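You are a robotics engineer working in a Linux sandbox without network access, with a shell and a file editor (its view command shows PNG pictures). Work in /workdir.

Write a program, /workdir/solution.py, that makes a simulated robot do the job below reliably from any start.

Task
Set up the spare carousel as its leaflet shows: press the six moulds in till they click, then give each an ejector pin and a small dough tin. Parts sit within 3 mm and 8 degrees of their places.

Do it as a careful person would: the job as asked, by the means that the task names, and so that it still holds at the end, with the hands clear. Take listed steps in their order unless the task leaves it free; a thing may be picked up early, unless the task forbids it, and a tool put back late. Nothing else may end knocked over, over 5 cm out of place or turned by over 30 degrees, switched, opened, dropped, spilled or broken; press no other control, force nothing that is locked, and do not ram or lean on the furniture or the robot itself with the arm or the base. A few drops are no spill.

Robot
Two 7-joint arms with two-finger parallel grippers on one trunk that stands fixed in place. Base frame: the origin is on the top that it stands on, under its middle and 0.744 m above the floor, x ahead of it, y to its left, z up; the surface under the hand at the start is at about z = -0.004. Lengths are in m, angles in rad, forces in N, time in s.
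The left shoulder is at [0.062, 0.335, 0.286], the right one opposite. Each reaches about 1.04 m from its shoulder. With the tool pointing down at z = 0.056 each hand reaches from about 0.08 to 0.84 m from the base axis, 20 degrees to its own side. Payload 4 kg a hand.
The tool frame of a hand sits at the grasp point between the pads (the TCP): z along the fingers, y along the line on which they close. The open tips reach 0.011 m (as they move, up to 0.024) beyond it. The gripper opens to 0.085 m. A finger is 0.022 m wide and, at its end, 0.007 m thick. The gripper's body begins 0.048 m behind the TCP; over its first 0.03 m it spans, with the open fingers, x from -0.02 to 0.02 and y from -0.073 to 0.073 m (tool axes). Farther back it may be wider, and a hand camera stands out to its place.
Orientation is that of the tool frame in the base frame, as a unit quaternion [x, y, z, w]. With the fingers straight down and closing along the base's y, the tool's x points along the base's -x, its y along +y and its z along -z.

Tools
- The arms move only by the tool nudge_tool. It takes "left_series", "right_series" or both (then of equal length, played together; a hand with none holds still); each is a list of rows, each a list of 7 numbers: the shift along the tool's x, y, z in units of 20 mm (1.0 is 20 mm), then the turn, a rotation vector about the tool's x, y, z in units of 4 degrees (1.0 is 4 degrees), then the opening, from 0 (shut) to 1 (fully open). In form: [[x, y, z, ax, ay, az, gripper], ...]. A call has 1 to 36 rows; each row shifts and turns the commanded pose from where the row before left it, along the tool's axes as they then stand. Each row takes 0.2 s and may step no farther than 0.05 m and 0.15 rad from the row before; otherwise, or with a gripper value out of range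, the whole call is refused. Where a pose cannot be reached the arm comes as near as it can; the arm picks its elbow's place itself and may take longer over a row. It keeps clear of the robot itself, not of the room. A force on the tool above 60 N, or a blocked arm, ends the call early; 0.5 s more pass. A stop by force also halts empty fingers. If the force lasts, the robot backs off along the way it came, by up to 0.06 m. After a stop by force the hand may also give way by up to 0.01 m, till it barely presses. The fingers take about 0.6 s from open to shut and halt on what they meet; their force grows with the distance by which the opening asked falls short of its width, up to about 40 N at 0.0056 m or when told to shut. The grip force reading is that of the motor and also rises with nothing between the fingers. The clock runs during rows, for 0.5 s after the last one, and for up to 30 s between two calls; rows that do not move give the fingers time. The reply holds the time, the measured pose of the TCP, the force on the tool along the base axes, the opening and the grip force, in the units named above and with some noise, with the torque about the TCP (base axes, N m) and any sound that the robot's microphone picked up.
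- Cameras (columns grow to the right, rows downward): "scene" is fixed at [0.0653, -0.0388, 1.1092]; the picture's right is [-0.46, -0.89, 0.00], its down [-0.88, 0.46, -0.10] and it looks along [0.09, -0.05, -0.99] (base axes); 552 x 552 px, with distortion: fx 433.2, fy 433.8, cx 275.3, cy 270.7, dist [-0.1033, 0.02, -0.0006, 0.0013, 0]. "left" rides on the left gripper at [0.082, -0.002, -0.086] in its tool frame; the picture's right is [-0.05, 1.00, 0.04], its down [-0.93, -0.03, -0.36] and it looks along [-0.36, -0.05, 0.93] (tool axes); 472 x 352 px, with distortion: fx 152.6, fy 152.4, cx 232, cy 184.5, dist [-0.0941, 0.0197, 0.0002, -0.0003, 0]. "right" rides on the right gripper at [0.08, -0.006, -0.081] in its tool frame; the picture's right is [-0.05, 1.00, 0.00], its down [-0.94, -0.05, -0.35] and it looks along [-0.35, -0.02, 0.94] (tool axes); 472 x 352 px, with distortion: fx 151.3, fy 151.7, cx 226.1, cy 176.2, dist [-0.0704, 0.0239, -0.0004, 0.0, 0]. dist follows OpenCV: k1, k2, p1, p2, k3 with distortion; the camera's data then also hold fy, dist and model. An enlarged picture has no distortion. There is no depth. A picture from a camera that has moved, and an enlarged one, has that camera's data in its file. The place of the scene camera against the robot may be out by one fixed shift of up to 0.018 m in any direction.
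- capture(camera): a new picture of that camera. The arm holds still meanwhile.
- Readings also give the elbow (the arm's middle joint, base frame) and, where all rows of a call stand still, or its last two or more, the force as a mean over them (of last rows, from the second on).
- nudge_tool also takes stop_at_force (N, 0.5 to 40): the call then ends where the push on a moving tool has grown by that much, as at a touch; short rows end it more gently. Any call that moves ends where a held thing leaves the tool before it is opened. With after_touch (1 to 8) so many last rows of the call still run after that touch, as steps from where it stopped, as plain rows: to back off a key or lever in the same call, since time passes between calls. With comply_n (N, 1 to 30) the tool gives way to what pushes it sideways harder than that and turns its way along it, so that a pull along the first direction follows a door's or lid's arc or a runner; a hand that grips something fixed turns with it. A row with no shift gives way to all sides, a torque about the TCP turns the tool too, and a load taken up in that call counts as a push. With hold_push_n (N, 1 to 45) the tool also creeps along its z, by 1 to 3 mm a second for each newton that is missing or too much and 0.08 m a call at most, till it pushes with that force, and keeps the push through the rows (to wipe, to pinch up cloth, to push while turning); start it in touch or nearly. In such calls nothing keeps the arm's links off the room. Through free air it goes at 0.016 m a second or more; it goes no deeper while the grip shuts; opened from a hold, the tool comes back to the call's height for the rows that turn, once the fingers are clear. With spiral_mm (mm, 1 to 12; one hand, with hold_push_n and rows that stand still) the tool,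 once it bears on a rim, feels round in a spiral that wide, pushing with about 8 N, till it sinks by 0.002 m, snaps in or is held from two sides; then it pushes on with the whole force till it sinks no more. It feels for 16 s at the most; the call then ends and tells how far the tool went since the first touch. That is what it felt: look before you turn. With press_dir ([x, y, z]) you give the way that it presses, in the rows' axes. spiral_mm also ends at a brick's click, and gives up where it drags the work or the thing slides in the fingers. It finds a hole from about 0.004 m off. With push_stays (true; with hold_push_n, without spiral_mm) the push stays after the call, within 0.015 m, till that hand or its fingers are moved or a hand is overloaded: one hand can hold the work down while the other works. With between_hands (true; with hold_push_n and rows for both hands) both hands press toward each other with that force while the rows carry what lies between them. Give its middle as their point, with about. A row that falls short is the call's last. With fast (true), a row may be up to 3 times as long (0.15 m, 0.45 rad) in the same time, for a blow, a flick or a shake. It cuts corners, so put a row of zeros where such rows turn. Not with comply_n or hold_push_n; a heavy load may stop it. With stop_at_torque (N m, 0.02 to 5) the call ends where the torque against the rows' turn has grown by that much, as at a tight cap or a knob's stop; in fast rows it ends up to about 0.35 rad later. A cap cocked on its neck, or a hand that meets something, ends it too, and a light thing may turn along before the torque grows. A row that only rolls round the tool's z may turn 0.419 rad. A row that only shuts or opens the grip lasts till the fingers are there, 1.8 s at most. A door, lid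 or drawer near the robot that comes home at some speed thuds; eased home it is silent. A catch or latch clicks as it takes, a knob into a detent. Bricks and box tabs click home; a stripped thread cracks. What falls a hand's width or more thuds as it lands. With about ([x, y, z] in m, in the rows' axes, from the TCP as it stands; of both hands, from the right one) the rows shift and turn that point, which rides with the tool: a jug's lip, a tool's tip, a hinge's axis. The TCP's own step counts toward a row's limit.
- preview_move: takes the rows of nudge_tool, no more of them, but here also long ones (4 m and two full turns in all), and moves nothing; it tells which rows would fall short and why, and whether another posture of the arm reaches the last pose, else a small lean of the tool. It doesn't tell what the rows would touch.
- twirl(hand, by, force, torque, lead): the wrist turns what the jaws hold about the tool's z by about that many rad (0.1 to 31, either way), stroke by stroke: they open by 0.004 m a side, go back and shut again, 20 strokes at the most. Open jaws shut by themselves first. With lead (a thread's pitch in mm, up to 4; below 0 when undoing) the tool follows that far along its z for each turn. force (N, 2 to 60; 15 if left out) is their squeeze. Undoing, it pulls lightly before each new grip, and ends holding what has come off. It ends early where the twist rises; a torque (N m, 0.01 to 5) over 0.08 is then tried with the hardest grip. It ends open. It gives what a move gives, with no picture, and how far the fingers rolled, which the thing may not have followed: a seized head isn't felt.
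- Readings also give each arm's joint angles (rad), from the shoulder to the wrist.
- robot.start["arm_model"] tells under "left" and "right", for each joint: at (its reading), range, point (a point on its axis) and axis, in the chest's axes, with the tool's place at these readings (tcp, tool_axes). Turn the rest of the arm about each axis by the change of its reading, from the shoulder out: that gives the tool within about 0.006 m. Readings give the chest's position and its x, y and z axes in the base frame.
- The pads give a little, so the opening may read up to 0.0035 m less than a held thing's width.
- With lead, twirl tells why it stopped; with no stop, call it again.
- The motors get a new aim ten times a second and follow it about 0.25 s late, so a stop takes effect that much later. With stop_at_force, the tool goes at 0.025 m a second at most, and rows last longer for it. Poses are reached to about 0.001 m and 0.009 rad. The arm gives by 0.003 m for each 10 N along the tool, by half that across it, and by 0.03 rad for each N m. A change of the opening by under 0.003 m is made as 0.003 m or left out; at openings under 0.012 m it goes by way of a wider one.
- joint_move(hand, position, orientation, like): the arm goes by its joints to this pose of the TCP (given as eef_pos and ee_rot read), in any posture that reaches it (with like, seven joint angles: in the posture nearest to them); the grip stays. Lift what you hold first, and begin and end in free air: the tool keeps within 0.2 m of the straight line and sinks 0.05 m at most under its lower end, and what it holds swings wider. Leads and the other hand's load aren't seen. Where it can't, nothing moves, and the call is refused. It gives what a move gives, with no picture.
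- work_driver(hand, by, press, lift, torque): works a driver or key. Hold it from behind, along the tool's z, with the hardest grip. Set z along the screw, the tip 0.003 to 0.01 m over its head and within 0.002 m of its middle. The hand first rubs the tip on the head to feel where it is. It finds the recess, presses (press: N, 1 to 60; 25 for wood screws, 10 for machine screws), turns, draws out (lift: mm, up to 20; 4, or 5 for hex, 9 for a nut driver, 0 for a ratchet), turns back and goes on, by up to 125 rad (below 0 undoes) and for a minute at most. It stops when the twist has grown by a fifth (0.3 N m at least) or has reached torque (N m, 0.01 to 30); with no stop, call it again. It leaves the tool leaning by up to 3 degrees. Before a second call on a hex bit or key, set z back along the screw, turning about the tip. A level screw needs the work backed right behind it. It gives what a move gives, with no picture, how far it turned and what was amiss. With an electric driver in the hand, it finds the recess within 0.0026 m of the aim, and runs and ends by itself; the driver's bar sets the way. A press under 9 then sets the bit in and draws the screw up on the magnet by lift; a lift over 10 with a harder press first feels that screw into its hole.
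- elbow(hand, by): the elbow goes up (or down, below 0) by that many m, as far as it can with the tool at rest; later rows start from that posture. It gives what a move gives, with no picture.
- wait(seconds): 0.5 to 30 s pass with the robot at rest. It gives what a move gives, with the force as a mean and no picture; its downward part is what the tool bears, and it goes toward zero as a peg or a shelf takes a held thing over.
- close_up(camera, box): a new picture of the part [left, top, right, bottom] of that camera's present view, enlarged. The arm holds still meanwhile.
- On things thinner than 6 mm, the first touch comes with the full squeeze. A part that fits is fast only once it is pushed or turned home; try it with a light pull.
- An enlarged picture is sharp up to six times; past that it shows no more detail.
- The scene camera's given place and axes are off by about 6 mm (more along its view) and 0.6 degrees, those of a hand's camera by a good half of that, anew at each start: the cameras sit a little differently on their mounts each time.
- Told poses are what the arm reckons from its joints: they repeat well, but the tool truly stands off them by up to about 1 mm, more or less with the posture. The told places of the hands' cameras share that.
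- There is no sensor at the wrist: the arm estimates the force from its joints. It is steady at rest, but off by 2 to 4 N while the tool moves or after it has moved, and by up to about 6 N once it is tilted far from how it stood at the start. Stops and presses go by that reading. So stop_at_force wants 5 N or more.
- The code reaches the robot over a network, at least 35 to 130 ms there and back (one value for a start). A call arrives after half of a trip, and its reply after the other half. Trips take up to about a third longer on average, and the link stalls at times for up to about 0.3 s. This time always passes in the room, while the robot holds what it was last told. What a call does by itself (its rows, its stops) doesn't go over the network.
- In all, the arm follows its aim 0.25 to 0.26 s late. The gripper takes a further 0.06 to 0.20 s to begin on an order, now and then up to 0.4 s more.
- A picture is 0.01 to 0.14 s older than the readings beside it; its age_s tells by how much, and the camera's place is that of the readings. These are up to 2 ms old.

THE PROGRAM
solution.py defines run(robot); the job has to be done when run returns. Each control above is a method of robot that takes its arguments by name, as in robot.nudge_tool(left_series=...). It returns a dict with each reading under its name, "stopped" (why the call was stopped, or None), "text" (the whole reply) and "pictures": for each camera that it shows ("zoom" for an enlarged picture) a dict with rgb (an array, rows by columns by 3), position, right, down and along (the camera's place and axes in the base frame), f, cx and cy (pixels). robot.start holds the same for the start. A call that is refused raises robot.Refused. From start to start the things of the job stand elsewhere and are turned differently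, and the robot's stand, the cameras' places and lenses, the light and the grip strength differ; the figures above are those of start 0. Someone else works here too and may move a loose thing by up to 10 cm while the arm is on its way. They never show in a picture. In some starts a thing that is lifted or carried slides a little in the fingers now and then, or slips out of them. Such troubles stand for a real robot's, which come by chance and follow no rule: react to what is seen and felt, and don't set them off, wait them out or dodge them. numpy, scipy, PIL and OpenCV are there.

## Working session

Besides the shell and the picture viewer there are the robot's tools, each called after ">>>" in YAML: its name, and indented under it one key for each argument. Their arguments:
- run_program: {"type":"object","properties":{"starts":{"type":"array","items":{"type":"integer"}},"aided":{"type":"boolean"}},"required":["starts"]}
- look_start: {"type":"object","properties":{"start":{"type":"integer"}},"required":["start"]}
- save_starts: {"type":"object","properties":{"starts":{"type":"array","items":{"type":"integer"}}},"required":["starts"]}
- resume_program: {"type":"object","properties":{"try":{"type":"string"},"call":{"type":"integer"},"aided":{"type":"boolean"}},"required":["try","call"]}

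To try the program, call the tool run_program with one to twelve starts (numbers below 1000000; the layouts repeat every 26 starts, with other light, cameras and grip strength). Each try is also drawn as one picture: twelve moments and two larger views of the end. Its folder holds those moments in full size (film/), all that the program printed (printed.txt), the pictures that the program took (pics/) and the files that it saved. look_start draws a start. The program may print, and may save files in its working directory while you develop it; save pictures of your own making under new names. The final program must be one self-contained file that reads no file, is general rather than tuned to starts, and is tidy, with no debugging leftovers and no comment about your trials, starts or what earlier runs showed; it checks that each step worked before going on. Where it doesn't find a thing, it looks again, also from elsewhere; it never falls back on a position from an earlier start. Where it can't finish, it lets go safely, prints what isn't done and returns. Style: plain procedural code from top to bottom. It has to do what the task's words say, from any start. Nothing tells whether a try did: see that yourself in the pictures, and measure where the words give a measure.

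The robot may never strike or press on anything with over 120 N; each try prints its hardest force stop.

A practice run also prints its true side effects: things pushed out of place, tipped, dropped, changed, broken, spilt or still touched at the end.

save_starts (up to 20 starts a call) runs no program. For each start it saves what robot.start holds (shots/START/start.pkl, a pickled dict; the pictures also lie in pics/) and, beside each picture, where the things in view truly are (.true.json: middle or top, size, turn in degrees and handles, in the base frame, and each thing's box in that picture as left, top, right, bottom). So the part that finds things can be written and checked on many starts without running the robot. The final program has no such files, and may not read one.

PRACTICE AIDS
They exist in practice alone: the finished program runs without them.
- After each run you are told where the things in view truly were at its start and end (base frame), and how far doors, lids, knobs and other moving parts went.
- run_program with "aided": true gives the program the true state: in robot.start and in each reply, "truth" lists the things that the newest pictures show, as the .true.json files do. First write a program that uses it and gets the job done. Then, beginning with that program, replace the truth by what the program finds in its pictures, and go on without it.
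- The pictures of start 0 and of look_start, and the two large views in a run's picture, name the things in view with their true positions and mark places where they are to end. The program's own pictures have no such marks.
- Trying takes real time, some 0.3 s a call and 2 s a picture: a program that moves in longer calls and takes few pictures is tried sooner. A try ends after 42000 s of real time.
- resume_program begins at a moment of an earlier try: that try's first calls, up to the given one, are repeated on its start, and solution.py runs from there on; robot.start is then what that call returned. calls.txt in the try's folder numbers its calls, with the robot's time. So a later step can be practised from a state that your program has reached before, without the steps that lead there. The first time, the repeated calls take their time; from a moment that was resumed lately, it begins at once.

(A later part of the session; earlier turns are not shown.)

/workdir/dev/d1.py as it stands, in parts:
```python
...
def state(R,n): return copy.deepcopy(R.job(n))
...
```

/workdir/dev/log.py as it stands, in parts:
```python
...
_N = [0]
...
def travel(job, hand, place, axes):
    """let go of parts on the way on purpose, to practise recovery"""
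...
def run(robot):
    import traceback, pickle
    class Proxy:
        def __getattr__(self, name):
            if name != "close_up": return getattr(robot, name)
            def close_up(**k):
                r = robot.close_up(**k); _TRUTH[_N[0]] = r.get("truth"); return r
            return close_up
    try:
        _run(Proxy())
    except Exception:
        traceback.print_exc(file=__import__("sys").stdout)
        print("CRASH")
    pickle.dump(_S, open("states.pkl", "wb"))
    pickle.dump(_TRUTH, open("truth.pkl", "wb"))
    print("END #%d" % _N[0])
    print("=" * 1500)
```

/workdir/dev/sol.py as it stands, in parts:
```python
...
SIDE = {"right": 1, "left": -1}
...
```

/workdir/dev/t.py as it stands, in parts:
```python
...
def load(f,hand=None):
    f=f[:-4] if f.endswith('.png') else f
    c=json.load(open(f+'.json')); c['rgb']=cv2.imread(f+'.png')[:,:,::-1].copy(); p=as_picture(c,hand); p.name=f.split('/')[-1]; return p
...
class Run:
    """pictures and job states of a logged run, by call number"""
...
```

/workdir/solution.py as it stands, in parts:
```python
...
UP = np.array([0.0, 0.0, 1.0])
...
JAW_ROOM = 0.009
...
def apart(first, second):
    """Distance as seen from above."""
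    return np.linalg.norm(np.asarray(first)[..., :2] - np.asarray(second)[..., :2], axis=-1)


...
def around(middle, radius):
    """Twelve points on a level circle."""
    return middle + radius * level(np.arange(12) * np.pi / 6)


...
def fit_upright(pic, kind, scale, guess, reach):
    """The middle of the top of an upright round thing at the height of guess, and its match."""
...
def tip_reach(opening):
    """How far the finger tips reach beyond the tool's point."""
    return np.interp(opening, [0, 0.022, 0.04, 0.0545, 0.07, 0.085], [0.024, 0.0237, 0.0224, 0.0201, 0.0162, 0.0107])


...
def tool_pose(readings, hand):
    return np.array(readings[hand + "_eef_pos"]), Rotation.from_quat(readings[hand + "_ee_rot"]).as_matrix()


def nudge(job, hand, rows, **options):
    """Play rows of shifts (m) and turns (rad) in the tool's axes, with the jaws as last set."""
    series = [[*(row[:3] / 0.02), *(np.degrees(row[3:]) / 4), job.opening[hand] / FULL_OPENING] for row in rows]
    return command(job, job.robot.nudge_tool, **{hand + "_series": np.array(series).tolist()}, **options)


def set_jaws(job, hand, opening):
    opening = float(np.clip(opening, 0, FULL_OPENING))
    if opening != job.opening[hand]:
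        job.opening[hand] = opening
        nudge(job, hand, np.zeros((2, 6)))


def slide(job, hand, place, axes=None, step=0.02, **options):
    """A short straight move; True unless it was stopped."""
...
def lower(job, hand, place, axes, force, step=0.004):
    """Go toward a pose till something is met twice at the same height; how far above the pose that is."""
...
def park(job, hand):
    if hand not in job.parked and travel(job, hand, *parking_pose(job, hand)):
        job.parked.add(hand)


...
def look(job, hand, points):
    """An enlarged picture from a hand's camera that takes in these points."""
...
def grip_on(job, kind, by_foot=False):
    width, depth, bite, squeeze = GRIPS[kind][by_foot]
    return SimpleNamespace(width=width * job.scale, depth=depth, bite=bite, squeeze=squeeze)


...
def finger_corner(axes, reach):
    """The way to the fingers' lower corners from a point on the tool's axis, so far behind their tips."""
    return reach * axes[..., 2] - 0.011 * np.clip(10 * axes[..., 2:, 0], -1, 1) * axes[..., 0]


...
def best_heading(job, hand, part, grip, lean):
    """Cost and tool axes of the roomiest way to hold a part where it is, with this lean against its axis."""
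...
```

```bash
cd /workdir && cat dev/t.py dev/show.py dev/d1.py dev/ed.py dev/ev2.py; ls shots/7 shots/7/pics; python3 - <<'E'
import json,glob
for f in sorted(glob.glob('shots/7/pics/*.true.json')):
    print(f)
    d=json.load(open(f))
    for t in (d if isinstance(d,list) else d.get('things',d)):
        print('  ',json.dumps(t)[:230])
E
```

```text
import sys,json,glob,os,time,pickle
sys.path.insert(0,'/workdir/dev'); os.environ.get('NB') or os.system('sh /workdir/dev/build.sh')
import sol as S
from sol import *
np.set_printoptions(precision=4,suppress=True,linewidth=170)
def load(f,hand=None):
    f=f[:-4] if f.endswith('.png') else f
    c=json.load(open(f+'.json')); c['rgb']=cv2.imread(f+'.png')[:,:,::-1].copy(); p=as_picture(c,hand); p.name=f.split('/')[-1]; return p
def draw(pic,kind,scale,top,axis=UP,im=None,k=2,col=(0,0,255)):
    if im is None: im=cv2.resize(pic.rgb[:,:,::-1],None,fx=k,fy=k,interpolation=cv2.INTER_CUBIC)
    pts,*_=visible_edges(kind,*view_of(pic,top,axis)); ac=unit(np.cross(axis,pic.place-top)); F=np.stack([np.cross(ac,axis),ac,axis])
    for u in project(pic,top+scale*pts@F): cv2.circle(im,tuple(int(x) for x in np.round(((u+.5)*k-.5)*8)),6,col,-1,cv2.LINE_AA,3)
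    return im
def mont(ims,cols,out='dev/v/b.png'):
    ims=list(ims)
    while len(ims)%cols: ims.append(ims[0]*0)
    cv2.imwrite(out,np.vstack([np.hstack(ims[i:i+cols]) for i in range(0,len(ims),cols)]))
import re
class Run:
    """pictures and job states of a logged run, by call number"""
    def __init__(s,name):
        s.dir=d='/workdir/runs/'+name; s.name=name
        s.states=pickle.load(open(d+'/states.pkl','rb')); s.log=open(d+'/printed.txt').read().split('\n')
        files=sorted(glob.glob(d+'/pics/*_zoom.png'),key=lambda f:int(f.split('/')[-1].split('_')[0]))
        s.looks={}; hand=None; kind=None; k=0
        for i,l in enumerate(s.log):
            m=re.match(r'   #\d+ \d+ ([lr]) ',l)
            if m: hand={'l':'left','r':'right'}[m[1]]
            if l.startswith('PLAN'): kind=l.split()[2]; m=re.search(r'seat (\d)',l); seat=int(m[1]) if m else None
            m=re.match(r'   #(\d+) look',l)
            if m:
                what=s.log[i+1].split()[0] if not s.log[i+1].startswith('   #') else ''
                s.looks[int(m[1])]=SimpleNamespace(n=int(m[1]),file=files[k] if k<len(files) else None,hand=hand,kind=kind,what=what,seat=seat if kind else None,line=s.log[i+1]); k+=1
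    def job(s,n): return SimpleNamespace(**s.states[n])
    def pic(s,n):
        L=s.looks[n]; return correct(load(L.file,L.hand),s.states[n]['camera_error'].get(L.hand,np.zeros(6)))
def truth(start):
    T={}
    for s in [start]+[int(x) for x in os.listdir('/workdir/shots') if int(x)%26==start%26]:
        for f in glob.glob(f'/workdir/shots/{s}/pics/*.true.json'):
            for t in json.load(open(f))['things']:
                k=t['name'].split()[-1]; c=np.array(t['centre'])
                if not any(apart(c,o)<0.012 for o in T.get(k,[])): T.setdefault(k,[]).append(c)
    return T
from t import *
ims=[]
for a in sys.argv[2:]:
    if 'start' in a: R=Run(a); continue
    im=cv2.imread(R.looks[int(a)].file); cv2.putText(im,R.name+' #'+a,(3,14),0,0.5,(0,0,255),1); ims.append(cv2.resize(im,(472,352)))
mont(ims,int(sys.argv[1]),'/workdir/dev/v/b.png')
from t import *
import copy
def state(R,n): return copy.deepcopy(R.job(n))
def plot(job,c=None,half=0.5,size=700):
    c=job.middle if c is None else c
    im=np.full((size,size,3),255,np.uint8); k=size/2/half
    P=lambda p:(int(size/2-(p[1]-c[1])*k),int(size/2-(p[0]-c[0])*k))
    hand=list(job.camera_error)[0]
    cols=obstacles(job,hand,job.now[other_hand(hand)+'_joint angles'])
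    for x,y,r,t in sorted(cols.tolist(),key=lambda c:c[3]):
        v=int(np.clip(t/0.3,0,1)*255); col=cv2.applyColorMap(np.uint8([[v]]),cv2.COLORMAP_JET)[0,0].tolist()
        if r>20: 
            n=unit(np.array([x,y])); p=np.array([x,y])-r*n; cv2.line(im,P(p+2*n[::-1]*[1,-1]),P(p-2*n[::-1]*[1,-1]),(0,0,0),2)
        elif r<1: cv2.circle(im,P((x,y)),max(int(r*k),2),col,-1 if r<0.01 else 1)
    for b in job.bare: cv2.drawMarker(im,P(b),(0,160,0),0,8)
    return im
def why(job,hand,part,grip,lean,n=3):
    tilt = Rotation.from_euler("ZY", [np.arctan2(part.axis[1], part.axis[0]), slant_of(part.axis)])
    axes = tilt.as_matrix() @ pointing(np.arange(36) * np.pi / 18, lean); places=grip_place(job,part,grip,axes)
    columns = obstacles(job, hand, posture(other_hand(hand), *parking_pose(job, other_hand(hand))), part.top)
    J=[posture(hand,p,axes) for p in (places,places+LIFT*UP,hover_place(places,axes))]
    ok=within_limits(np.array(J)).all(0)&(axes[:,2,2]<-0.3)&(abs(axes[:,2,1])<0.4)
    T=np.array([crowding(hand,j,hand_spheres(grip.width+JAW_ROOM),columns) for j in J[::2]])
    return [(round(float(T[:,i].max()),2),'lean %.0f'%np.degrees(lean),'head %d'%(i*10),'hover' if T[1,i].max()>T[0,i].max() else 'grip','sph %d'%T[:,i].max(0).argmax()) for i in np.flatnonzero(ok)]
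if __name__=='__main__':
  ims=[]
  for r,n,kind,xy in (('014_start3',421,'pin',(0.555,-0.589)),('014_start3',447,'tin',(0.383,-0.697)),('014_start12',627,'tin',(0.129,-0.365)),('014_start1',700,'tin',(0.35,-0.116))):
    job=state(Run(r),n); p=min(job.loose,key=lambda p:apart(p.top,xy)); print(r,kind,p.top,p.axis)
    for hand in job.camera_error:
        for foot in (0,1):
            print(' ',hand,foot,sorted(sum([why(job,hand,p,grip_on(job,kind,foot),l) for l in np.radians(np.arange(-180,180,10))],[]))[:3])
    if n!=447: ims.append(plot(job,size=600))
  mont(ims,3,'/workdir/dev/v/b.png')
def sub(f,a,b):
    f='/workdir/dev/'+f
    s=open(f).read(); assert s.count(a)==1,(f,a,s.count(a)); open(f,'w').write(s.replace(a,b))
def redef(f,name,text):
    """replace a whole top-level function"""
    import re
    f='/workdir/dev/'+f; s=open(f).read()
    m=re.search(r'^def %s\(.*?(?=\n\n\n|\n*\Z)'%name,s,re.S|re.M); assert m,name
    open(f,'w').write(s[:m.start()]+text.strip('\n')+s[m.end():] if text.strip() else s[:m.start()].rstrip('\n')+s[m.end():])
"""short events of logged runs: python3 dev/ev2.py 015 [start]"""
import sys,glob,re
def nums(s): return [float(x) for x in re.findall(r'-?\d+\.?\d*',s)]
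for d in sorted(glob.glob('/workdir/runs/%s_start%s'%(sys.argv[1],sys.argv[2] if len(sys.argv)>2 else '*')),key=lambda d:int(d.split('start')[1])):
    print('\n==',d.split('/')[-1],end=''); plan=''; shown=True
    for l in open(d+'/printed.txt').read().split('\n'):
        out=None
        if l.startswith('PLAN'):
            w=l.split()
            if 'NONE' in l: plan='%s %s NONE'%(w[1],w[2]); out=''
            else:
                b=re.findall(r'\[(.*?)\]',l); p=nums(b[1]); a=nums(b[2]) if len(b)>2 else None; t=l.split('seat ')[1].split()
                plan='%s %s %s %d,%d,%d%s s%s t%s l%s c%.0f'%(w[1],w[2],'L' if ' left ' in l else 'R',*[x*1000 for x in p],' z%.2f'%a[2] if a else '',t[0][0],t[2],t[4],float(t[6]))
            shown=False
        elif l.startswith('   #'):
            m=re.search(r"q3 \S+ (\[.*)",l)
            if m and 'left the tool' in l: out='SLIP'+l.split()[0]
            elif m and not re.fullmatch(r"\[('heard: (snap|thud)'|'stopped in row.{0,7}force'|, )*\]",m[1]): out=l.split()[0]+' '+' '.join(l.split()[2:4])+' '+m[1][:120]
        elif l.startswith(('TAKE FAILED','PUT FAILED')): out=l[0]+'F'
        elif l.startswith('  AGAIN GONE'): out='gone'
        elif l.startswith('DROPPING'): out='drop'
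        elif l.startswith('SEARCH'): out='S'+l.split()[1]
        elif l.startswith('  TUMBLED'): n=nums(l); out='(%.2f %d,%d,%d z%.2f)'%(*n[1:5],n[7]) if len(n)>7 else '()'
        elif l.startswith('REST'): n=nums(l); out='rest %d,%d t%d z%.2f'%(n[1]*1000,n[2]*1000,n[4],n[7]) if len(n)>7 else 'REST NONE'
        elif l.strip() and not l.startswith(('  AGAIN','AIM','SEATED','EXPLORED','LOOSE','  .','=====','FOUND')): out=l[:110]
        if out is not None:
            if not shown: print('\n ',plan+':',end=''); shown=True
            print('',out,end='')
print()
shots/7:
pics
start.pkl

shots/7/pics:
000_left.json
000_left.png
000_left.true.json
000_right.json
000_right.png
000_right.true.json
000_scene.json
000_scene.png
000_scene.true.json
shots/7/pics/000_left.true.json
   {"name": "steel ejector pin", "centre": [0.489, -0.328, 0.013], "size": [0.022, 0.022, 0.036], "yaw": 99.0, "tilt": 0, "foot_top_z": [-0.004, 0.031], "box": [87, 195, 98, 205]}
   {"name": "small dough tin", "centre": [0.349, -0.55, 0.003], "size": [0.05, 0.049, 0.016], "yaw": 86.0, "tilt": 0, "foot_top_z": [-0.005, 0.011], "box": [-130, 123, -44, 157]}
   {"name": "steel ejector pin", "centre": [0.46, 0.055, 0.008], "size": [0.022, 0.022, 0.036], "yaw": -107.0, "tilt": 0, "foot_top_z": [-0.01, 0.026], "box": [257, 163, 269, 175]}
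   {"name": "small dough tin", "centre": [0.383, -0.653, 0.003], "size": [0.05, 0.049, 0.016], "yaw": 50.0, "tilt": 0, "foot_top_z": [-0.005, 0.011], "box": [-234, 144, -112, 177]}
   {"name": "steel ejector pin", "centre": [0.567, -0.388, 0.008], "size": [0.022, 0.022, 0.036], "yaw": 41.0, "tilt": 0, "foot_top_z": [-0.01, 0.026], "box": [82, 216, 96, 229]}
   {"name": "small dough tin", "centre": [0.431, -0.53, 0.003], "size": [0.05, 0.049, 0.016], "yaw": -178.0, "tilt": 0, "foot_top_z": [-0.005, 0.011], "box": [-28, 171, 12, 191]}
   {"name": "steel ejector pin", "centre": [0.206, -0.383, 0.008], "size": [0.022, 0.022, 0.036], "yaw": 177.0, "tilt": 0, "foot_top_z": [-0.01, 0.026], "box": [-158, -23, -38, 38]}
   {"name": "small dough tin", "centre": [0.454, -0.646, 0.003], "size": [0.05, 0.049, 0.016], "yaw": 106.0, "tilt": 0, "foot_top_z": [-0.005, 0.011], "box": [-113, 187, -45, 207]}
   {"name": "steel ejector pin", "centre": [0.197, -0.264, 0.008], "size": [0.022, 0.022, 0.036], "yaw": 166.0, "tilt": 0, "foot_top_z": [-0.01, 0.026], "box": [6, -1, 57, 35]}
   {"name": "small dough tin", "centre": [0.501, -0.541, 0.003], "size": [0.05, 0.049, 0.016], "yaw": 68.0, "tilt": 0, "foot_top_z": [-0.005, 0.011], "box": [0, 199, 31, 215]}
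   {"name": "steel ejector pin", "centre": [0.217, -0.102, 0.008], "size": [0.022, 0.022, 0.036], "yaw": 54.0, "tilt": 0, "foot_top_z": [-0.01, 0.026], "box": [146, 23, 164, 43]}
   {"name": "small dough tin", "centre": [0.521, -0.612, 0.003], "size": [0.05, 0.049, 0.016], "yaw": -38.0, "tilt": 0, "foot_top_z": [-0.005, 0.011], "box": [-34, 208, 6, 226]}
   {"name": "small nylon mould", "centre": [0.06, -0.176, 0.006], "size": [0.052, 0.055, 0.032], "yaw": 166.0, "tilt": 0, "foot_top_z": [-0.01, 0.023]}
   {"name": "small nylon mould", "centre": [0.099, -0.019, 0.006], "size": [0.052, 0.055, 0.032], "yaw": 179.0, "tilt": 0, "foot_top_z": [-0.01, 0.023], "box": [182, -81, 212, -66]}
   {"name": "small nylon mould", "centre": [0.345, -0.057, 0.006], "size": [0.052, 0.055, 0.032], "yaw": -85.0, "tilt": 0, "foot_top_z": [-0.01, 0.023], "box": [183, 98, 215, 131]}
   {"name": "small nylon mould", "centre": [0.198, -0.002, 0.006], "size": [0.052, 0.055, 0.032], "yaw": -31.0, "tilt": 0, "foot_top_z": [-0.01, 0.023], "box": [200, -19, 239, 37]}
shots/7/pics/000_right.true.json
   {"name": "steel ejector pin", "centre": [0.489, -0.328, 0.013], "size": [0.022, 0.022, 0.036], "yaw": 99.0, "tilt": 0, "foot_top_z": [-0.004, 0.031], "box": [332, 166, 341, 174]}
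   {"name": "small dough tin", "centre": [0.349, -0.55, 0.003], "size": [0.05, 0.049, 0.016], "yaw": 86.0, "tilt": 0, "foot_top_z": [-0.005, 0.011], "box": [255, 92, 276, 115]}
   {"name": "steel ejector pin", "centre": [0.46, 0.055, 0.008], "size": [0.022, 0.022, 0.036], "yaw": -107.0, "tilt": 0, "foot_top_z": [-0.01, 0.026], "box": [458, 168, 488, 178]}
   {"name": "small dough tin", "centre": [0.383, -0.653, 0.003], "size": [0.05, 0.049, 0.016], "yaw": 50.0, "tilt": 0, "foot_top_z": [-0.005, 0.011], "box": [211, 102, 231, 124]}
   {"name": "steel ejector pin", "centre": [0.567, -0.388, 0.008], "size": [0.022, 0.022, 0.036], "yaw": 41.0, "tilt": 0, "foot_top_z": [-0.01, 0.026], "box": [302, 185, 311, 195]}
   {"name": "small dough tin", "centre": [0.431, -0.53, 0.003], "size": [0.05, 0.049, 0.016], "yaw": -178.0, "tilt": 0, "foot_top_z": [-0.005, 0.011], "box": [257, 128, 277, 148]}
   {"name": "steel ejector pin", "centre": [0.206, -0.383, 0.008], "size": [0.022, 0.022, 0.036], "yaw": 177.0, "tilt": 0, "foot_top_z": [-0.01, 0.026], "box": [349, 30, 369, 45]}
   {"name": "small dough tin", "centre": [0.454, -0.646, 0.003], "size": [0.05, 0.049, 0.016], "yaw": 106.0, "tilt": 0, "foot_top_z": [-0.005, 0.011], "box": [212, 133, 231, 152]}
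   {"name": "steel ejector pin", "centre": [0.197, -0.264, 0.008], "size": [0.022, 0.022, 0.036], "yaw": 166.0, "tilt": 0, "foot_top_z": [-0.01, 0.026], "box": [405, 25, 437, 46]}
   {"name": "small dough tin", "centre": [0.501, -0.541, 0.003], "size": [0.05, 0.049, 0.016], "yaw": 68.0, "tilt": 0, "foot_top_z": [-0.005, 0.011], "box": [250, 154, 268, 171]}
   {"name": "steel ejector pin", "centre": [0.217, -0.102, 0.008], "size": [0.022, 0.022, 0.036], "yaw": 54.0, "tilt": 0, "foot_top_z": [-0.01, 0.026], "box": [482, 35, 542, 61]}
   {"name": "small dough tin", "centre": [0.521, -0.612, 0.003], "size": [0.05, 0.049, 0.016], "yaw": -38.0, "tilt": 0, "foot_top_z": [-0.005, 0.011], "box": [223, 158, 241, 175]}
   {"name": "small nylon mould", "centre": [0.06, -0.176, 0.006], "size": [0.052, 0.055, 0.032], "yaw": 166.0, "tilt": 0, "foot_top_z": [-0.01, 0.023], "box": [553, -203, 737, -81]}
   {"name": "small nylon mould", "centre": [0.099, -0.019, 0.006], "size": [0.052, 0.055, 0.032], "yaw": 179.0, "tilt": 0, "foot_top_z": [-0.01, 0.023]}
   {"name": "small nylon mould", "centre": [0.345, -0.057, 0.006], "size": [0.052, 0.055, 0.032], "yaw": -85.0, "tilt": 0, "foot_top_z": [-0.01, 0.023], "box": [440, 111, 491, 137]}
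   {"name": "small nylon mould", "centre": [0.198, -0.002, 0.006], "size": [0.052, 0.055, 0.032], "yaw": -31.0, "tilt": 0, "foot_top_z": [-0.01, 0.023], "box": [551, -4, 644, 58]}
shots/7/pics/000_scene.true.json
   {"name": "steel ejector pin", "centre": [0.489, -0.328, 0.013], "size": [0.022, 0.022, 0.036], "yaw": 99.0, "tilt": 0, "foot_top_z": [-0.004, 0.031], "box": [279, 186, 289, 196]}
   {"name": "small dough tin", "centre": [0.349, -0.55, 0.003], "size": [0.05, 0.049, 0.016], "yaw": 86.0, "tilt": 0, "foot_top_z": [-0.005, 0.011], "box": [363, 248, 385, 269]}
   {"name": "steel ejector pin", "centre": [0.46, 0.055, 0.008], "size": [0.022, 0.022, 0.036], "yaw": -107.0, "tilt": 0, "foot_top_z": [-0.01, 0.026]}
   {"name": "small dough tin", "centre": [0.383, -0.653, 0.003], "size": [0.05, 0.049, 0.016], "yaw": 50.0, "tilt": 0, "foot_top_z": [-0.005, 0.011], "box": [409, 238, 430, 258]}
   {"name": "steel ejector pin", "centre": [0.567, -0.388, 0.008], "size": [0.022, 0.022, 0.036], "yaw": 41.0, "tilt": 0, "foot_top_z": [-0.01, 0.026], "box": [307, 158, 316, 169]}
   {"name": "small dough tin", "centre": [0.431, -0.53, 0.003], "size": [0.05, 0.049, 0.016], "yaw": -178.0, "tilt": 0, "foot_top_z": [-0.005, 0.011], "box": [358, 214, 378, 234]}
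   {"name": "steel ejector pin", "centre": [0.206, -0.383, 0.008], "size": [0.022, 0.022, 0.036], "yaw": 177.0, "tilt": 0, "foot_top_z": [-0.01, 0.026]}
   {"name": "small dough tin", "centre": [0.454, -0.646, 0.003], "size": [0.05, 0.049, 0.016], "yaw": 106.0, "tilt": 0, "foot_top_z": [-0.005, 0.011], "box": [407, 209, 428, 229]}
   {"name": "steel ejector pin", "centre": [0.197, -0.264, 0.008], "size": [0.022, 0.022, 0.036], "yaw": 166.0, "tilt": 0, "foot_top_z": [-0.01, 0.026], "box": [241, 308, 251, 319]}
   {"name": "small dough tin", "centre": [0.501, -0.541, 0.003], "size": [0.05, 0.049, 0.016], "yaw": 68.0, "tilt": 0, "foot_top_z": [-0.005, 0.011], "box": [363, 192, 385, 206]}
   {"name": "steel ejector pin", "centre": [0.217, -0.102, 0.008], "size": [0.022, 0.022, 0.036], "yaw": 54.0, "tilt": 0, "foot_top_z": [-0.01, 0.026], "box": [171, 294, 181, 304]}
   {"name": "small dough tin", "centre": [0.521, -0.612, 0.003], "size": [0.05, 0.049, 0.016], "yaw": -38.0, "tilt": 0, "foot_top_z": [-0.005, 0.011], "box": [394, 189, 414, 200]}
   {"name": "small nylon mould", "centre": [0.06, -0.176, 0.006], "size": [0.052, 0.055, 0.032], "yaw": 166.0, "tilt": 0, "foot_top_z": [-0.01, 0.023], "box": [190, 359, 215, 384]}
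   {"name": "small nylon mould", "centre": [0.099, -0.019, 0.006], "size": [0.052, 0.055, 0.032], "yaw": 179.0, "tilt": 0, "foot_top_z": [-0.01, 0.023], "box": [123, 336, 149, 361]}
   {"name": "small nylon mould", "centre": [0.345, -0.057, 0.006], "size": [0.052, 0.055, 0.032], "yaw": -85.0, "tilt": 0, "foot_top_z": [-0.01, 0.023], "box": [151, 232, 176, 257]}
   {"name": "small nylon mould", "centre": [0.198, -0.002, 0.006], "size": [0.052, 0.055, 0.032], "yaw": -31.0, "tilt": 0, "foot_top_z": [-0.01, 0.023], "box": [120, 292, 146, 317]}
```

```bash
cd /workdir && grep -n " look" runs/016_start7/printed.txt | head -40 | tr '\n' ' '; echo; sed -n '/EXPLORED/,+3p' runs/016_start7/printed.txt; python3 dev/ev2.py 016 7
```

```text
9:   #9 look 10:   #10 look 14:   #17 look 15:   #18 look 19:   #25 look 20:   #26 look 27:   #36 look 28:   #37 look 32:   #44 look 33:   #45 look 37:   #52 look 38:   #53 look 42:   #60 look 43:   #61 look 47:   #68 look 48:   #69 look 52:   #76 look 53:   #77 look 57:   #84 look 58:   #85 look 64:   #94 look 66:   #96 look 69:   #99 look 72:   #102 look 75:   #105 look 86:   #116 look 88:   #118 look 90:   #120 look 92:   #122 look 94:   #124 look 100:   #127 look 104:   #130 look 111:   #136 look 129:   #151 look 133:   #154 look 140:   #160 look 164:   #181 look 168:   #184 look 175:   #190 look 199:   #211 look 
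EXPLORED True [ 0.4123 -0.3046  0.0337] scale 0.9751 {'right': array([ 0.0017, -0.0018, -0.0095, -0.0008,  0.0027, -0.003 ]), 'left': array([-0.0027, -0.0009, -0.0047,  0.002 ,  0.0012, -0.0004])} 
LOOSE mould 98,-19(0.53) 197,-2(0.52) 58,-175(0.64) 462,-30(0.55) 560,77(0.56) 344,-56(0.62) | pin 216,-101(0.64) 460,55(0.81) 196,-262(0.56) 567,-387(0.74) 206,-382(0.66) | tin 431,-529(0.53) 521,-610(0.53) 454,-645(0.54) 501,-540(0.56) 349,-549(0.62) 383,-652(0.53)
PLAN #124 mould [0, 0, 0, 0, 0, 0] left [ 0.3443 -0.0563  0.0225]  seat 1 tilt -0 lean -0 cost 0.00 4.7s
   #125 195 l nudge n2 d[0. 0. 0.] g62.8  -> [ 0.3585 -0.1671  0.2202] F[-1.0, -0.4, 2.4] op 63.3/0 q3 -0.04 

== 016_start7
  #268 mould R 98,-19,22 s5 t-22 l-22 c0: SLIP#278 TF S#278 (0.63 128,50,-12 z-1.00)
  #285 mould R 128,49,-9 z-1.00 sN t-30 l150 c0: rest 407,4 t50 z-0.17 S#299
  #306 mould R 384,42,22 s5 t-0 l-0 c0: #324 r nudge ['the right tool went since the first touch: [0.0001, -0.0016, 0.0001]'] #332 r nudge ['the right tool went since the first touch: [-0.0019, -0.0014, 0.0]', 'stopped in row 3 (right hand): it sank and bears #340 r nudge ['the right tool went since the first touch: [-0.0002, -0.0032, 0.0008]'] PF rest 292,56 t0 z1.00 S#348
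  #355 mould R 294,56,22 s5 t-0 l-0 c0: #373 r nudge ['the right tool went since the first touch: [-0.0073, -0.0013, 0.0007]'] #381 r nudge ['the right tool went since the first touch: [-0.0011, -0.0006, 0.0001]'] #389 r nudge ['the right tool went since the first touch: [0.0006, 0.0015, 0.0002]', 'stopped in row 3 (right hand): it sank and bear PF rest 293,54 t-10 z1.00 S#397
  #404 mould R 291,54,22 s5 t-0 l-0 c0: #422 r nudge ['the right tool went since the first touch: [-0.0017, -0.0012, 0.0001]'] #430 r nudge ['the right tool went since the first touch: [-0.0001, 0.001, -0.0008]'] #437 r nudge ['the right tool went since the first touch: [-0.0021, -0.0007, -0.0007]'] PF rest 411,-5 t0 z1.00 S#443
  #450 mould R 412,-4,22 s5 t-0 l-0 c0: #468 r nudge ['the right tool went since the first touch: [-0.0012, -0.0008, 0.0]'] #476 r nudge ['the right tool went since the first touch: [0.0001, -0.0008, 0.0]'] #484 r nudge ['the right tool went since the first touch: [-0.0018, 0.0003, 0.0002]'] PF rest 351,116 t0 z1.00 S#491
  #498 mould R 353,116,22 s5 t-0 l-0 c0: #516 r nudge ['the right tool went since the first touch: [-0.0004, -0.0006, -0.0004]'] #524 r nudge ['the right tool went since the first touch: [-0.001, -0.0015, 0.0002]', 'stopped in row 3 (right hand): it sank and bea #532 r nudge ['the right tool went since the first touch: [-0.0002, -0.0019, 0.0002]', 'stopped in row 3 (right hand): it sank and be PF rest 292,56 t0 z1.00 S#540
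  #547 mould R 292,55,22 s5 t-0 l-0 c0: TF S#557 SLIP#558 (0.62 375,22,-11 z-1.00)
  #565 mould R 374,22,-9 z-1.00 sN t-29 l150 c0: SLIP#575 TF S#575 (0.46 307,27,16 z0.02)
  #582 mould R 307,26,17 z0.02 s5 t44 l-45 c0: #603 r nudge ['the right tool went since the first touch: [-0.0028, 0.0001, 0.0008]'] #611 r nudge ['the right tool went since the first touch: [-0.0013, 0.0004, 0.0003]', 'stopped in row 3 (right hand): it sank and bea #619 r nudge ['the right tool went since the first touch: [-0.0012, -0.0016, 0.0003]'] PF rest 342,60 t-40 z1.00 S#626
  #633 mould R 349,56,22 s5 t-0 l-0 c0: #652 r nudge ['the right tool went since the first touch: [-0.0002, -0.0017, 0.0002]', 'stopped in row 3 (right hand): it sank and be #660 r nudge ['the right tool went since the first touch: [-0.007, 0.0001, 0.0008]'] #668 r nudge ['the right tool went since the first touch: [-0.0016, -0.0009, 0.0002]'] PF rest 411,-4 t-10 z1.00 S#675
  #682 mould R 412,-3,22 s5 t-0 l-0 c0: SLIP#692 TF S#692 (0.32 400,173,-5 z-0.94)
  #699 mould NONE:  S#699 (0.32 402,175,-5 z-0.92)
  #705 mould NONE:  S#705 (0.23 494,-170,16 z0.48)
  #711 mould NONE:  STAGE FAILED mould
  #887 tin R 454,-646,10 s3 t-0 l-0 c0: Not done: 1 of the six seats lack their mould. Not done: 1 of the six seats lack their pin. Not done: 1 of the six seats lack their tin. END #908
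```

View /workdir/runs/017_start7/pics/000_scene.png

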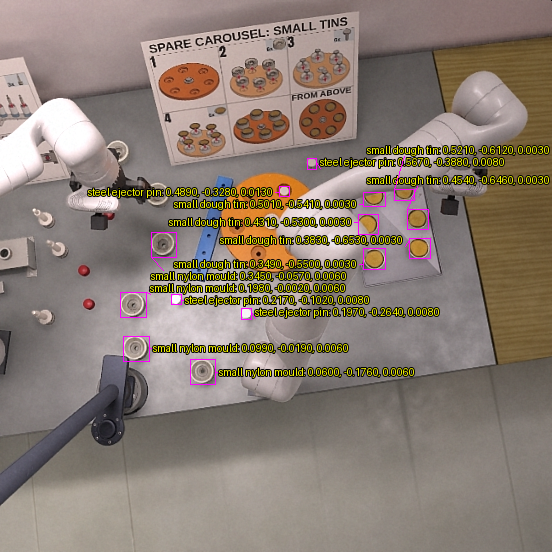

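```bash
cd /workdir && cat > dev/res.py <<'E'
"""build a solution.py that resumes a logged run: python3 dev/res.py RUN n body.py"""
import sys,pickle,base64,zlib,glob,json,numpy as np
run,n,body=sys.argv[1],int(sys.argv[2]),sys.argv[3]
st=pickle.load(open(f'/workdir/runs/{run}/states.pkl','rb'))[n]
k=int(run.split('start')[1])
start=pickle.load(open(f'/workdir/shots/{k}/start.pkl','rb'))
for p in start['pictures'].values(): p['rgb']=np.zeros_like(p['rgb'])
blob=base64.b64encode(zlib.compress(pickle.dumps((st,start))))
src=''.join(open(f).read() for f in sorted(glob.glob('/workdir/dev/p[0-9]*.py')))+open('/workdir/dev/log.py').read()
src+=open(body).read()+f'''

def _run(robot):
    import pickle,base64,zlib
    st,start=pickle.loads(zlib.decompress(base64.b64decode({blob!r})))
    class P:
        def __getattr__(s,k): return start if k=="start" else getattr(robot,k)
    job=SimpleNamespace(**st); job.robot=P(); _N[0]={n}
    experiment(job)
'''
open('/workdir/solution.py','w').write(src)
E
cat > dev/x1.py <<'E'
def experiment(job):
    hand="right"
    seat=int(apart(job.seats,[0.489,-0.328]).argmin())
    part=SimpleNamespace(kind="pin",top=job.seats[seat]-0.003*UP,axis=UP,share=0.5)
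    grip=grip_on(job,"pin")
    print("seat",job.seats[seat],"width",grip.width)
    opts=[(*best_heading(job,hand,SimpleNamespace(kind="pin",top=part.top+0.012*UP,axis=UP),grip,l),l) for l in np.radians([45,-45])]
    print([o[0] for o in opts])
    _,axes,lean=min(opts,key=lambda o:o[0])
    def at(top,depth,op): return np.r_[top[:2],job.middle[2]-depth]-finger_corner(axes,tip_reach(op))
    park(job,"left")
    set_jaws(job,hand,grip.width+JAW_ROOM)
    travel(job,hand,at(part.top,-0.05,0.022),axes)
    for extra in (0.0005,-0.0005,-0.0015,-0.0025):
        set_jaws(job,hand,grip.width+JAW_ROOM)
        slide(job,hand,at(part.top,-0.03,0.022),axes)
        pic=look(job,hand,around(part.top,0.035))
        top,share=fit_upright(pic,"pin",job.scale,part.top,0.004); s,sh=fit_upright(pic,"seat",job.scale,job.seats[seat],0.004)
        print("TRY",extra,"pin",top,share,"seat",s,sh)
        set_jaws(job,hand,grip.width+extra)
        slide(job,hand,at(s,-0.006,0.022),axes,0.008)
        lower(job,hand,at(s,0.008,0.022),axes,5,0.001)
        for i in range(8):
            here,T=tool_pose(job.now,hand)
            c=here+finger_corner(T,tip_reach(0.022)); felt=np.array(job.now[hand+"_wrist_force"])
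            print("  corner",(c-s)*1000,felt,job.now[hand+"_opening"])
            if np.linalg.norm(felt)>30: break
            nudge(job,hand,[np.r_[(0.00015*felt*[1,1,0]-0.002*UP)@axes,0,0,0]])
        look(job,hand,around(part.top,0.035))
        set_jaws(job,hand,grip.width-0.008)
        slide(job,hand,at(s,-0.05,0.022),axes,0.004)
        look(job,hand,around(part.top+0.03*UP,0.055))
        if job.now[hand+"_grasp_force"]>6 and job.now[hand+"_opening"]>0.016:
            print("GOT IT"); break
E
python3 dev/res.py 016_start7 124 dev/x1.py && python3 -c "import solution"; sed -n 120,128p runs/016_start7/calls.txt
```

```text
120 162.0 s close_up
121 165.4 s joint_move
122 165.5 s close_up
123 170.7 s joint_move
124 170.8 s close_up
125 195.4 s nudge_tool
126 201.3 s joint_move
127 201.4 s close_up
128 203.6 s nudge_tool
```

>>> resume_program:
  try: "016_start7"
  call: 124

```text
start 7: the program ran to its end; ended at 246 s after 74 calls; force stops 0; side effects: none; picture: runs/018_start7/film.png
truly, at the start (base frame, m): steel ejector pin middle [0.489, -0.328, 0.013], turned 99.0 degrees; small dough tin middle [0.349, -0.55, 0.003], turned 86.0 degrees; steel ejector pin middle [0.46, 0.055, 0.008], turned -107.0 degrees; small dough tin middle [0.383, -0.653, 0.003], turned 50.0 degrees; steel ejector pin middle [0.567, -0.388, 0.008], turned 41.0 degrees; small dough tin middle [0.431, -0.53, 0.003], turned -178.0 degrees; steel ejector pin middle [0.206, -0.383, 0.008], turned 177.0 degrees; small dough tin middle [0.454, -0.646, 0.003], turned 106.0 degrees; steel ejector pin middle [0.197, -0.264, 0.008], turned 166.0 degrees; small dough tin middle [0.501, -0.541, 0.003], turned 68.0 degrees; steel ejector pin middle [0.217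, -0.102, 0.008], turned 54.0 degrees; small dough tin middle [0.521, -0.612, 0.003], turned -38.0 degrees; small nylon mould middle [0.06, -0.176, 0.006], turned 166.0 degrees; small nylon mould middle [0.099, -0.019, 0.006], turned 179.0 degrees; small nylon mould middle [0.345, -0.057, 0.006], turned -85.0 degrees; small nylon mould middle [0.198, -0.002, 0.006], turned -31.0 degrees
truly, at the end (base frame, m): steel ejector pin middle [0.489, -0.328, 0.013], turned 99.0 degrees; small dough tin middle [0.349, -0.55, 0.003], turned 86.0 degrees; steel ejector pin middle [0.46, 0.055, 0.008], turned -107.0 degrees; small dough tin middle [0.383, -0.653, 0.003], turned 50.0 degrees; steel ejector pin middle [0.567, -0.388, 0.008], turned 41.0 degrees; small dough tin middle [0.431, -0.53, 0.003], turned -178.0 degrees; steel ejector pin middle [0.206, -0.383, 0.008], turned 177.0 degrees; small dough tin middle [0.454, -0.646, 0.003], turned 106.0 degrees; steel ejector pin middle [0.197, -0.264, 0.008], turned 166.0 degrees; small dough tin middle [0.501, -0.541, 0.003], turned 68.0 degrees; steel ejector pin middle [0.217, -0.102, 0.008], turned 54.0 degrees; small dough tin middle [0.521, -0.612, 0.003], turned -38.0 degrees; small nylon mould middle [0.06, -0.176, 0.006], turned 166.0 degrees; small nylon mould middle [0.099, -0.019, 0.006], turned 179.0 degrees; small nylon mould middle [0.345, -0.057, 0.006], turned -85.0 degrees; small nylon mould middle [0.198, -0.002, 0.006], turned -31.0 degrees
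 g19.7  -> [ 0.3881 -0.4114  0.1472] F[-2.6, -2.2, -0.3] op 19.9/0 q3 -1.50 ['right hand out of reach, approached as far as the arm can: row 1 (row 1: joint 4 at its end (1 is at the shoulder); short by 0.004 m and 0.0 rad)']
  corner [-98.8743 -80.9336  87.5415] [-2.6 -2.2 -0.3] 0.0199
   #193 242 r nudge n1 d[-1.7  0.3  1.1] g19.7  -> [ 0.3876 -0.4116  0.1455] F[-1.7, -4.0, -0.3] op 19.9/0 q3 -1.51 
  corner [-99.3834 -81.1839  85.8367] [-1.7 -4.  -0.3] 0.0199
   #194 243 r nudge n1 d[-1.6  0.6  1.2] g19.7  -> [ 0.387  -0.4116  0.1439] F[-0.8, -1.5, 0.2] op 19.9/0 q3 -1.50 
   #195 look
   #196 245 r nudge n2 d[0. 0. 0.] g14.2  -> [ 0.387  -0.4115  0.1439] F[-1.4, -1.1, 1.8] op 14.1/0 q3 -1.50 
   #197 245 r nudge n33 d[ 35.6 -96.5  78.5] g14.2  -> [ 0.387  -0.4115  0.1439] F[-1.4, -1.2, 1.9] op 14.1/0 q3 -1.50 ['right hand out of reach, approached as far as the arm can: row 1 (row 1: joint 4 at its end (1 is at the shoulder); short by 0.004 m and 0.017 rad)']
   #198 look
END #198
=========================================================================================================================================================================================================================================================================================================================================================================================================================================================================================================================================================================================================================================================================================================================================================================================================================================================================================================================================================================================================================================================================================================================================================================================================================================================================================================================================================================================================================================================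===================================================================================================
```

```bash
cd /workdir && cut -c1-200 runs/018_start7/printed.txt | head -14
```

```text
seat [ 0.4892 -0.3285  0.0337] width 0.022232129975816167
[np.float64(inf), np.float64(inf)]
   #125 174 l jm [0.5074 0.2759 0.3221] q [ 0.11  0.34 -0.02  1.39  0.01  1.41  0.86] -> [0.5078 0.2765 0.3222] F[-0.7, -0.4, 2.2] op 85.1/0 q3 -0.01 
   #126 177 l jm [0.2723 0.5421 0.37  ] q [-0.79 -0.03 -0.    1.69 -0.    1.48  0.  ] -> [0.2719 0.5424 0.3697] F[-1.0, -1.0, 2.1] op 85.1/0 q3 0.10 
   #127 179 r nudge n2 d[0. 0. 0.] g31.2  -> [ 0.0865 -0.6291  0.37  ] F[-2.7, -2.4, -0.4] op 30.8/0 q3 0.05 
TRAVEL FAILED #127 right [ 0.4802 -0.3285  0.1082]
   #128 183 r nudge n29 d[ -73.2 -413.3  363.8] g31.2  -> [ 0.3187 -0.452   0.2034] F[-2.3, -3.0, 0.1] op 30.8/0 q3 -0.73 ['right hand out of reach, approached as far as the arm can: row 18 (row 18: j
   #129 look
TRY 0.0005 pin [ 0.4896 -0.3285  0.0307] 0.587638938321731 seat [ 0.489  -0.3285  0.0337] 0.49419601946398983
   #130 185 r nudge n2 d[0. 0. 0.] g22.7  -> [ 0.3187 -0.452   0.2033] F[-2.3, -3.0, 0.1] op 22.8/0 q3 -0.73 
   #131 186 r nudge n31 d[   1.  -150.1  194. ] g22.7  -> [ 0.3249 -0.449   0.2006] F[-0.9, -1.4, 1.7] op 22.8/0 q3 -0.98 ['right hand out of reach, approached as far as the arm can: row 2 (row 2: joi
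   #132 187 r nudge n36 d[  -8.2 -143.7  200.5] g22.7 {'stop_at_force': 5} -> [ 0.3299 -0.4459  0.1975] F[-1.1, -4.1, -0.9] op 22.8/0 q3 -1.01 ['right hand out of reach, approached as far as the arm c
  corner [-156.0752 -114.9183  137.9616] [-1.1 -4.1 -0.9] 0.0228
   #133 189 r nudge n1 d[-1.5  0.6  1.3] g22.7  -> [ 0.3302 -0.446   0.1966] F[-1.2, -3.8, 0.5] op 22.8/0 q3 -1.02 
```

```bash
cd /workdir && sed -i 's/part.top+0.012\*UP/part.top+0.022*UP/' dev/x1.py && sed -i 's/    print("=" \* 1500)/    print(" " * 1500)/' dev/log.py && cat > /tmp/a.py <<'E'
import sys; sys.path.insert(0,'/workdir/dev')
from d1 import *
job=state(Run('016_start7'),124)
seat=int(apart(job.seats,[0.489,-0.328]).argmin())
for hand in SIDE:
  for l in (45,-45,35,-35):
    c,a=best_heading(job,hand,SimpleNamespace(kind="pin",top=job.seats[seat]+0.019*UP,axis=UP),grip_on(job,'pin'),np.radians(l)); print(hand,l,c,a[:,2])
E
python3 /tmp/a.py; python3 dev/res.py 016_start7 124 dev/x1.py
```

```text
right 45 0.7531168750567934 [-0.3536  0.6124 -0.7071]
right -45 0.624427553827658 [-0.2418  0.6645 -0.7071]
right 35 0.6181064979116344 [-0.2868  0.4967 -0.8192]
right -35 0.4756853283057532 [-0.4394  0.3687 -0.8192]
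left 45 0.5302865931480848 [-0.2418 -0.6645 -0.7071]
left -45 0.6295185336575367 [-0.2418 -0.6645 -0.7071]
left 35 0.26501191973753846 [ 0.2868 -0.4967 -0.8192]
left -35 0.3628943078953304 [-0.1962 -0.539  -0.8192]
```

```bash
cd /workdir && sed -i 's/np.radians(\[45,-45\])/np.radians([45])/' dev/x1.py && python3 dev/res.py 016_start7 124 dev/x1.py
```

```text
(no output)
```

>>> resume_program:
  try: "016_start7"
  call: 124

```text
start 7: the program ran to its end; ended at 207 s after 23 calls; force stops 0; side effects: small pin is still touched; picture: runs/019_start7/film.png
truly, at the start (base frame, m): steel ejector pin middle [0.489, -0.328, 0.013], turned 99.0 degrees; small dough tin middle [0.349, -0.55, 0.003], turned 86.0 degrees; steel ejector pin middle [0.46, 0.055, 0.008], turned -107.0 degrees; small dough tin middle [0.383, -0.653, 0.003], turned 50.0 degrees; steel ejector pin middle [0.567, -0.388, 0.008], turned 41.0 degrees; small dough tin middle [0.431, -0.53, 0.003], turned -178.0 degrees; steel ejector pin middle [0.206, -0.383, 0.008], turned 177.0 degrees; small dough tin middle [0.454, -0.646, 0.003], turned 106.0 degrees; steel ejector pin middle [0.197, -0.264, 0.008], turned 166.0 degrees; small dough tin middle [0.501, -0.541, 0.003], turned 68.0 degrees; steel ejector pin middle [0.217, -0.102, 0.008], turned 54.0 degrees; small dough tin middle [0.521, -0.612, 0.003], turned -38.0 degrees; small nylon mould middle [0.06, -0.176, 0.006], turned 166.0 degrees; small nylon mould middle [0.099, -0.019, 0.006], turned 179.0 degrees; small nylon mould middle [0.345, -0.057, 0.006], turned -85.0 degrees; small nylon mould middle [0.198, -0.002, 0.006], turned -31.0 degrees
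truly, at the end (base frame, m): steel ejector pin middle [0.487, -0.328, 0.058], turned 98.0 degrees; small dough tin middle [0.349, -0.55, 0.003], turned 86.0 degrees; steel ejector pin middle [0.46, 0.055, 0.008], turned -107.0 degrees; small dough tin middle [0.383, -0.653, 0.003], turned 50.0 degrees; steel ejector pin middle [0.567, -0.388, 0.008], turned 41.0 degrees; small dough tin middle [0.431, -0.53, 0.003], turned -178.0 degrees; steel ejector pin middle [0.206, -0.383, 0.008], turned 177.0 degrees; small dough tin middle [0.454, -0.646, 0.003], turned 106.0 degrees; steel ejector pin middle [0.197, -0.264, 0.008], turned 166.0 degrees; small dough tin middle [0.501, -0.541, 0.003], turned 68.0 degrees; steel ejector pin middle [0.217, -0.102, 0.008], turned 54.0 degrees; small dough tin middle [0.521, -0.612, 0.003], turned -38.0 degrees; small nylon mould middle [0.06, -0.176, 0.006], turned 166.0 degrees; small nylon mould middle [0.099, -0.019, 0.006], turned 179.0 degrees; small nylon mould middle [0.345, -0.057, 0.006], turned -85.0 degrees; small nylon mould middle [0.198, -0.002, 0.006], turned -31.0 degrees
.9] op 23.6/0 q3 -0.04 
  corner [-0.4597  1.1903 -4.1163] [-3.9  0.6 10.9] 0.0236
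   #140 199 r nudge n1 d[-1.2 -0.5  1.7] g22.7  -> [ 0.4935 -0.3351  0.0539] F[-3.3, 0.6, 14.6] op 23.9/2 q3 -0.04 
  corner [-0.3837  1.2071 -4.3244] [-3.3  0.6 14.6] 0.0239
   #141 200 r nudge n1 d[-1.2 -0.4  1.6] g22.7  -> [ 0.4936 -0.3351  0.0537] F[-4.1, 0.4, 18.9] op 23.9/2 q3 -0.04 
  corner [-0.2589  1.2584 -4.5122] [-4.1  0.4 18.9] 0.0239
   #142 201 r nudge n1 d[-1.2 -0.5  1.7] g22.7  -> [ 0.4934 -0.3351  0.0536] F[-3.6, 0.8, 22.9] op 23.9/1 q3 -0.05 
  corner [-0.3653  1.203  -4.6463] [-3.6  0.8 22.9] 0.0239
   #143 202 r nudge n1 d[-1.1 -0.4  1.7] g22.7  -> [ 0.4934 -0.3351  0.0535] F[-2.5, 1.0, 26.5] op 23.9/1 q3 -0.05 
   #144 look
   #145 203 r nudge n2 d[0. 0. 0.] g14.2  -> [ 0.4931 -0.3356  0.0525] F[-3.8, -1.0, 23.8] op 22.0/43 q3 -0.04 
   #146 207 r nudge n14 d[ 38.7   0.8 -40.1] g14.2  -> [ 0.4915 -0.3346  0.0973] F[-3.8, 1.2, -1.3] op 22.0/44 q3 -0.06 
   #147 look
GOT IT
END #147
```

```bash
cd /workdir && grep -v "nudge n1 " runs/019_start7/printed.txt | cut -c1-170 | head -80
```

```text
seat [ 0.4892 -0.3285  0.0337] width 0.022232129975816167
[np.float64(0.7531168750567934)]
   #125 174 l jm [0.5074 0.2759 0.3221] q [ 0.11  0.34 -0.02  1.39  0.01  1.41  0.86] -> [0.5071 0.2763 0.3227] F[-0.8, -0.9, 1.7] op 85.1/0 q3 -0.02 
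   #126 177 l jm [0.2723 0.5421 0.37  ] q [-0.79 -0.03 -0.    1.69 -0.    1.48  0.  ] -> [0.2721 0.5416 0.3698] F[-0.5, -1.5, 1.8] op 85.1/0 q3 0.10 
   #127 179 r nudge n2 d[0. 0. 0.] g31.2  -> [ 0.0865 -0.629   0.3701] F[-2.7, -2.4, -0.5] op 30.8/0 q3 0.05 
   #128 183 r jm [ 0.3476 -0.5846  0.2555] q [-0.89  0.46  0.02  1.52 -0.24  1.5   1.32] -> [ 0.3482 -0.585   0.2559] F[-4.4, -0.2, -0.7] op 30.8/0 q3 -0.00 
   #129 188 r jm [ 0.4936 -0.3362  0.1082] q [-0.35  0.94  0.    1.35 -0.47  1.51  2.63] -> [ 0.4941 -0.3359  0.1077] F[-4.0, 0.5, 1.5] op 30.8/0 q3 -0.05 
   #131 look
TRY 0.0005 pin [ 0.49   -0.3285  0.0307] 0.6069910052452846 seat [ 0.4896 -0.3284  0.0337] 0.46183635749173674
   #132 190 r nudge n2 d[0. 0. 0.] g22.7  -> [ 0.4931 -0.337   0.0887] F[-2.9, 1.6, -0.2] op 22.8/0 q3 -0.05 
   #133 191 r nudge n4 d[-17.2   1.2  17.4] g22.7  -> [ 0.4939 -0.3361  0.0636] F[-4.4, 1.7, 0.1] op 22.8/0 q3 -0.03 
   #134 194 r nudge n14 d[-9.5  0.1  9.4] g22.7 {'stop_at_force': 5} -> [ 0.4938 -0.336   0.0569] F[-2.9, 2.2, 1.5] op 22.8/0 q3 -0.04 ['stopped in row 11 ..force']
   #135 195 r nudge n7 d[-4.9  0.1  4.5] g22.7 {'stop_at_force': 5} -> [ 0.4938 -0.336   0.0569] F[-3.0, 2.5, 0.3] op 22.8/0 q3 -0.04 ['stopped in row 5 (..force']
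  corner [-0.2577  0.227  -1.3187] [-3.   2.5  0.3] 0.0228
  corner [ 0.1124  0.4482 -1.4248] [-3.3  1.6  3.9] 0.0228
  corner [-0.5876  1.0482 -3.6248] [-3.5  1.6  5.2] 0.0232
  corner [-0.605   1.1204 -3.8984] [-3.5  2.1  8.7] 0.0232
  corner [-0.4597  1.1903 -4.1163] [-3.9  0.6 10.9] 0.0236
  corner [-0.3837  1.2071 -4.3244] [-3.3  0.6 14.6] 0.0239
  corner [-0.2589  1.2584 -4.5122] [-4.1  0.4 18.9] 0.0239
  corner [-0.3653  1.203  -4.6463] [-3.6  0.8 22.9] 0.0239
   #144 look
   #145 203 r nudge n2 d[0. 0. 0.] g14.2  -> [ 0.4931 -0.3356  0.0525] F[-3.8, -1.0, 23.8] op 22.0/43 q3 -0.04 
   #146 207 r nudge n14 d[ 38.7   0.8 -40.1] g14.2  -> [ 0.4915 -0.3346  0.0973] F[-3.8, 1.2, -1.3] op 22.0/44 q3 -0.06 
   #147 look
GOT IT
END #147
                                                                                                                                                                          
```

```bash
cd /workdir && python3 dev/ev2.py 016 15 | cut -c1-220; grep -n -B1 "AGAIN" runs/016_start15/printed.txt | grep -B4 -A1 GONE | head -40
```

```text
== 016_start15
  #352 pin L 175,-268,32 s2 t-12 l-12 c3: gone TF S#362
  #395 pin L 176,-267,32 s2 t-12 l-12 c5: gone TF S#401 (0.60 176,-268,29 z1.00)
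  #414 pin NONE:  S#414 (0.60 176,-268,31 z0.99)
  #426 pin NONE:  S#426 (0.30 177,-268,29 z0.85)
  #437 pin NONE:  STAGE FAILED pin
  #516 tin R 109,-627,14 s3 t-22 l-22 c0: Not done: 1 of the six seats lack their pin. Not done: 1 of the six seats lack their tin. END #538
385-   #358 look
386:  AGAIN d [0.9  0.75 0.  ]  0.31
--
389-   #361 look
390:  AGAIN GONE
--
--
436-   #397 look
437:  AGAIN d [-0.1  -0.05  0.  ]  0.31
--
440-   #400 look
441:  AGAIN GONE
--
```

```bash
cd /workdir/dev && python3 show.py 2 016_start15 358 361 397 400
```

```text
(no output)
```

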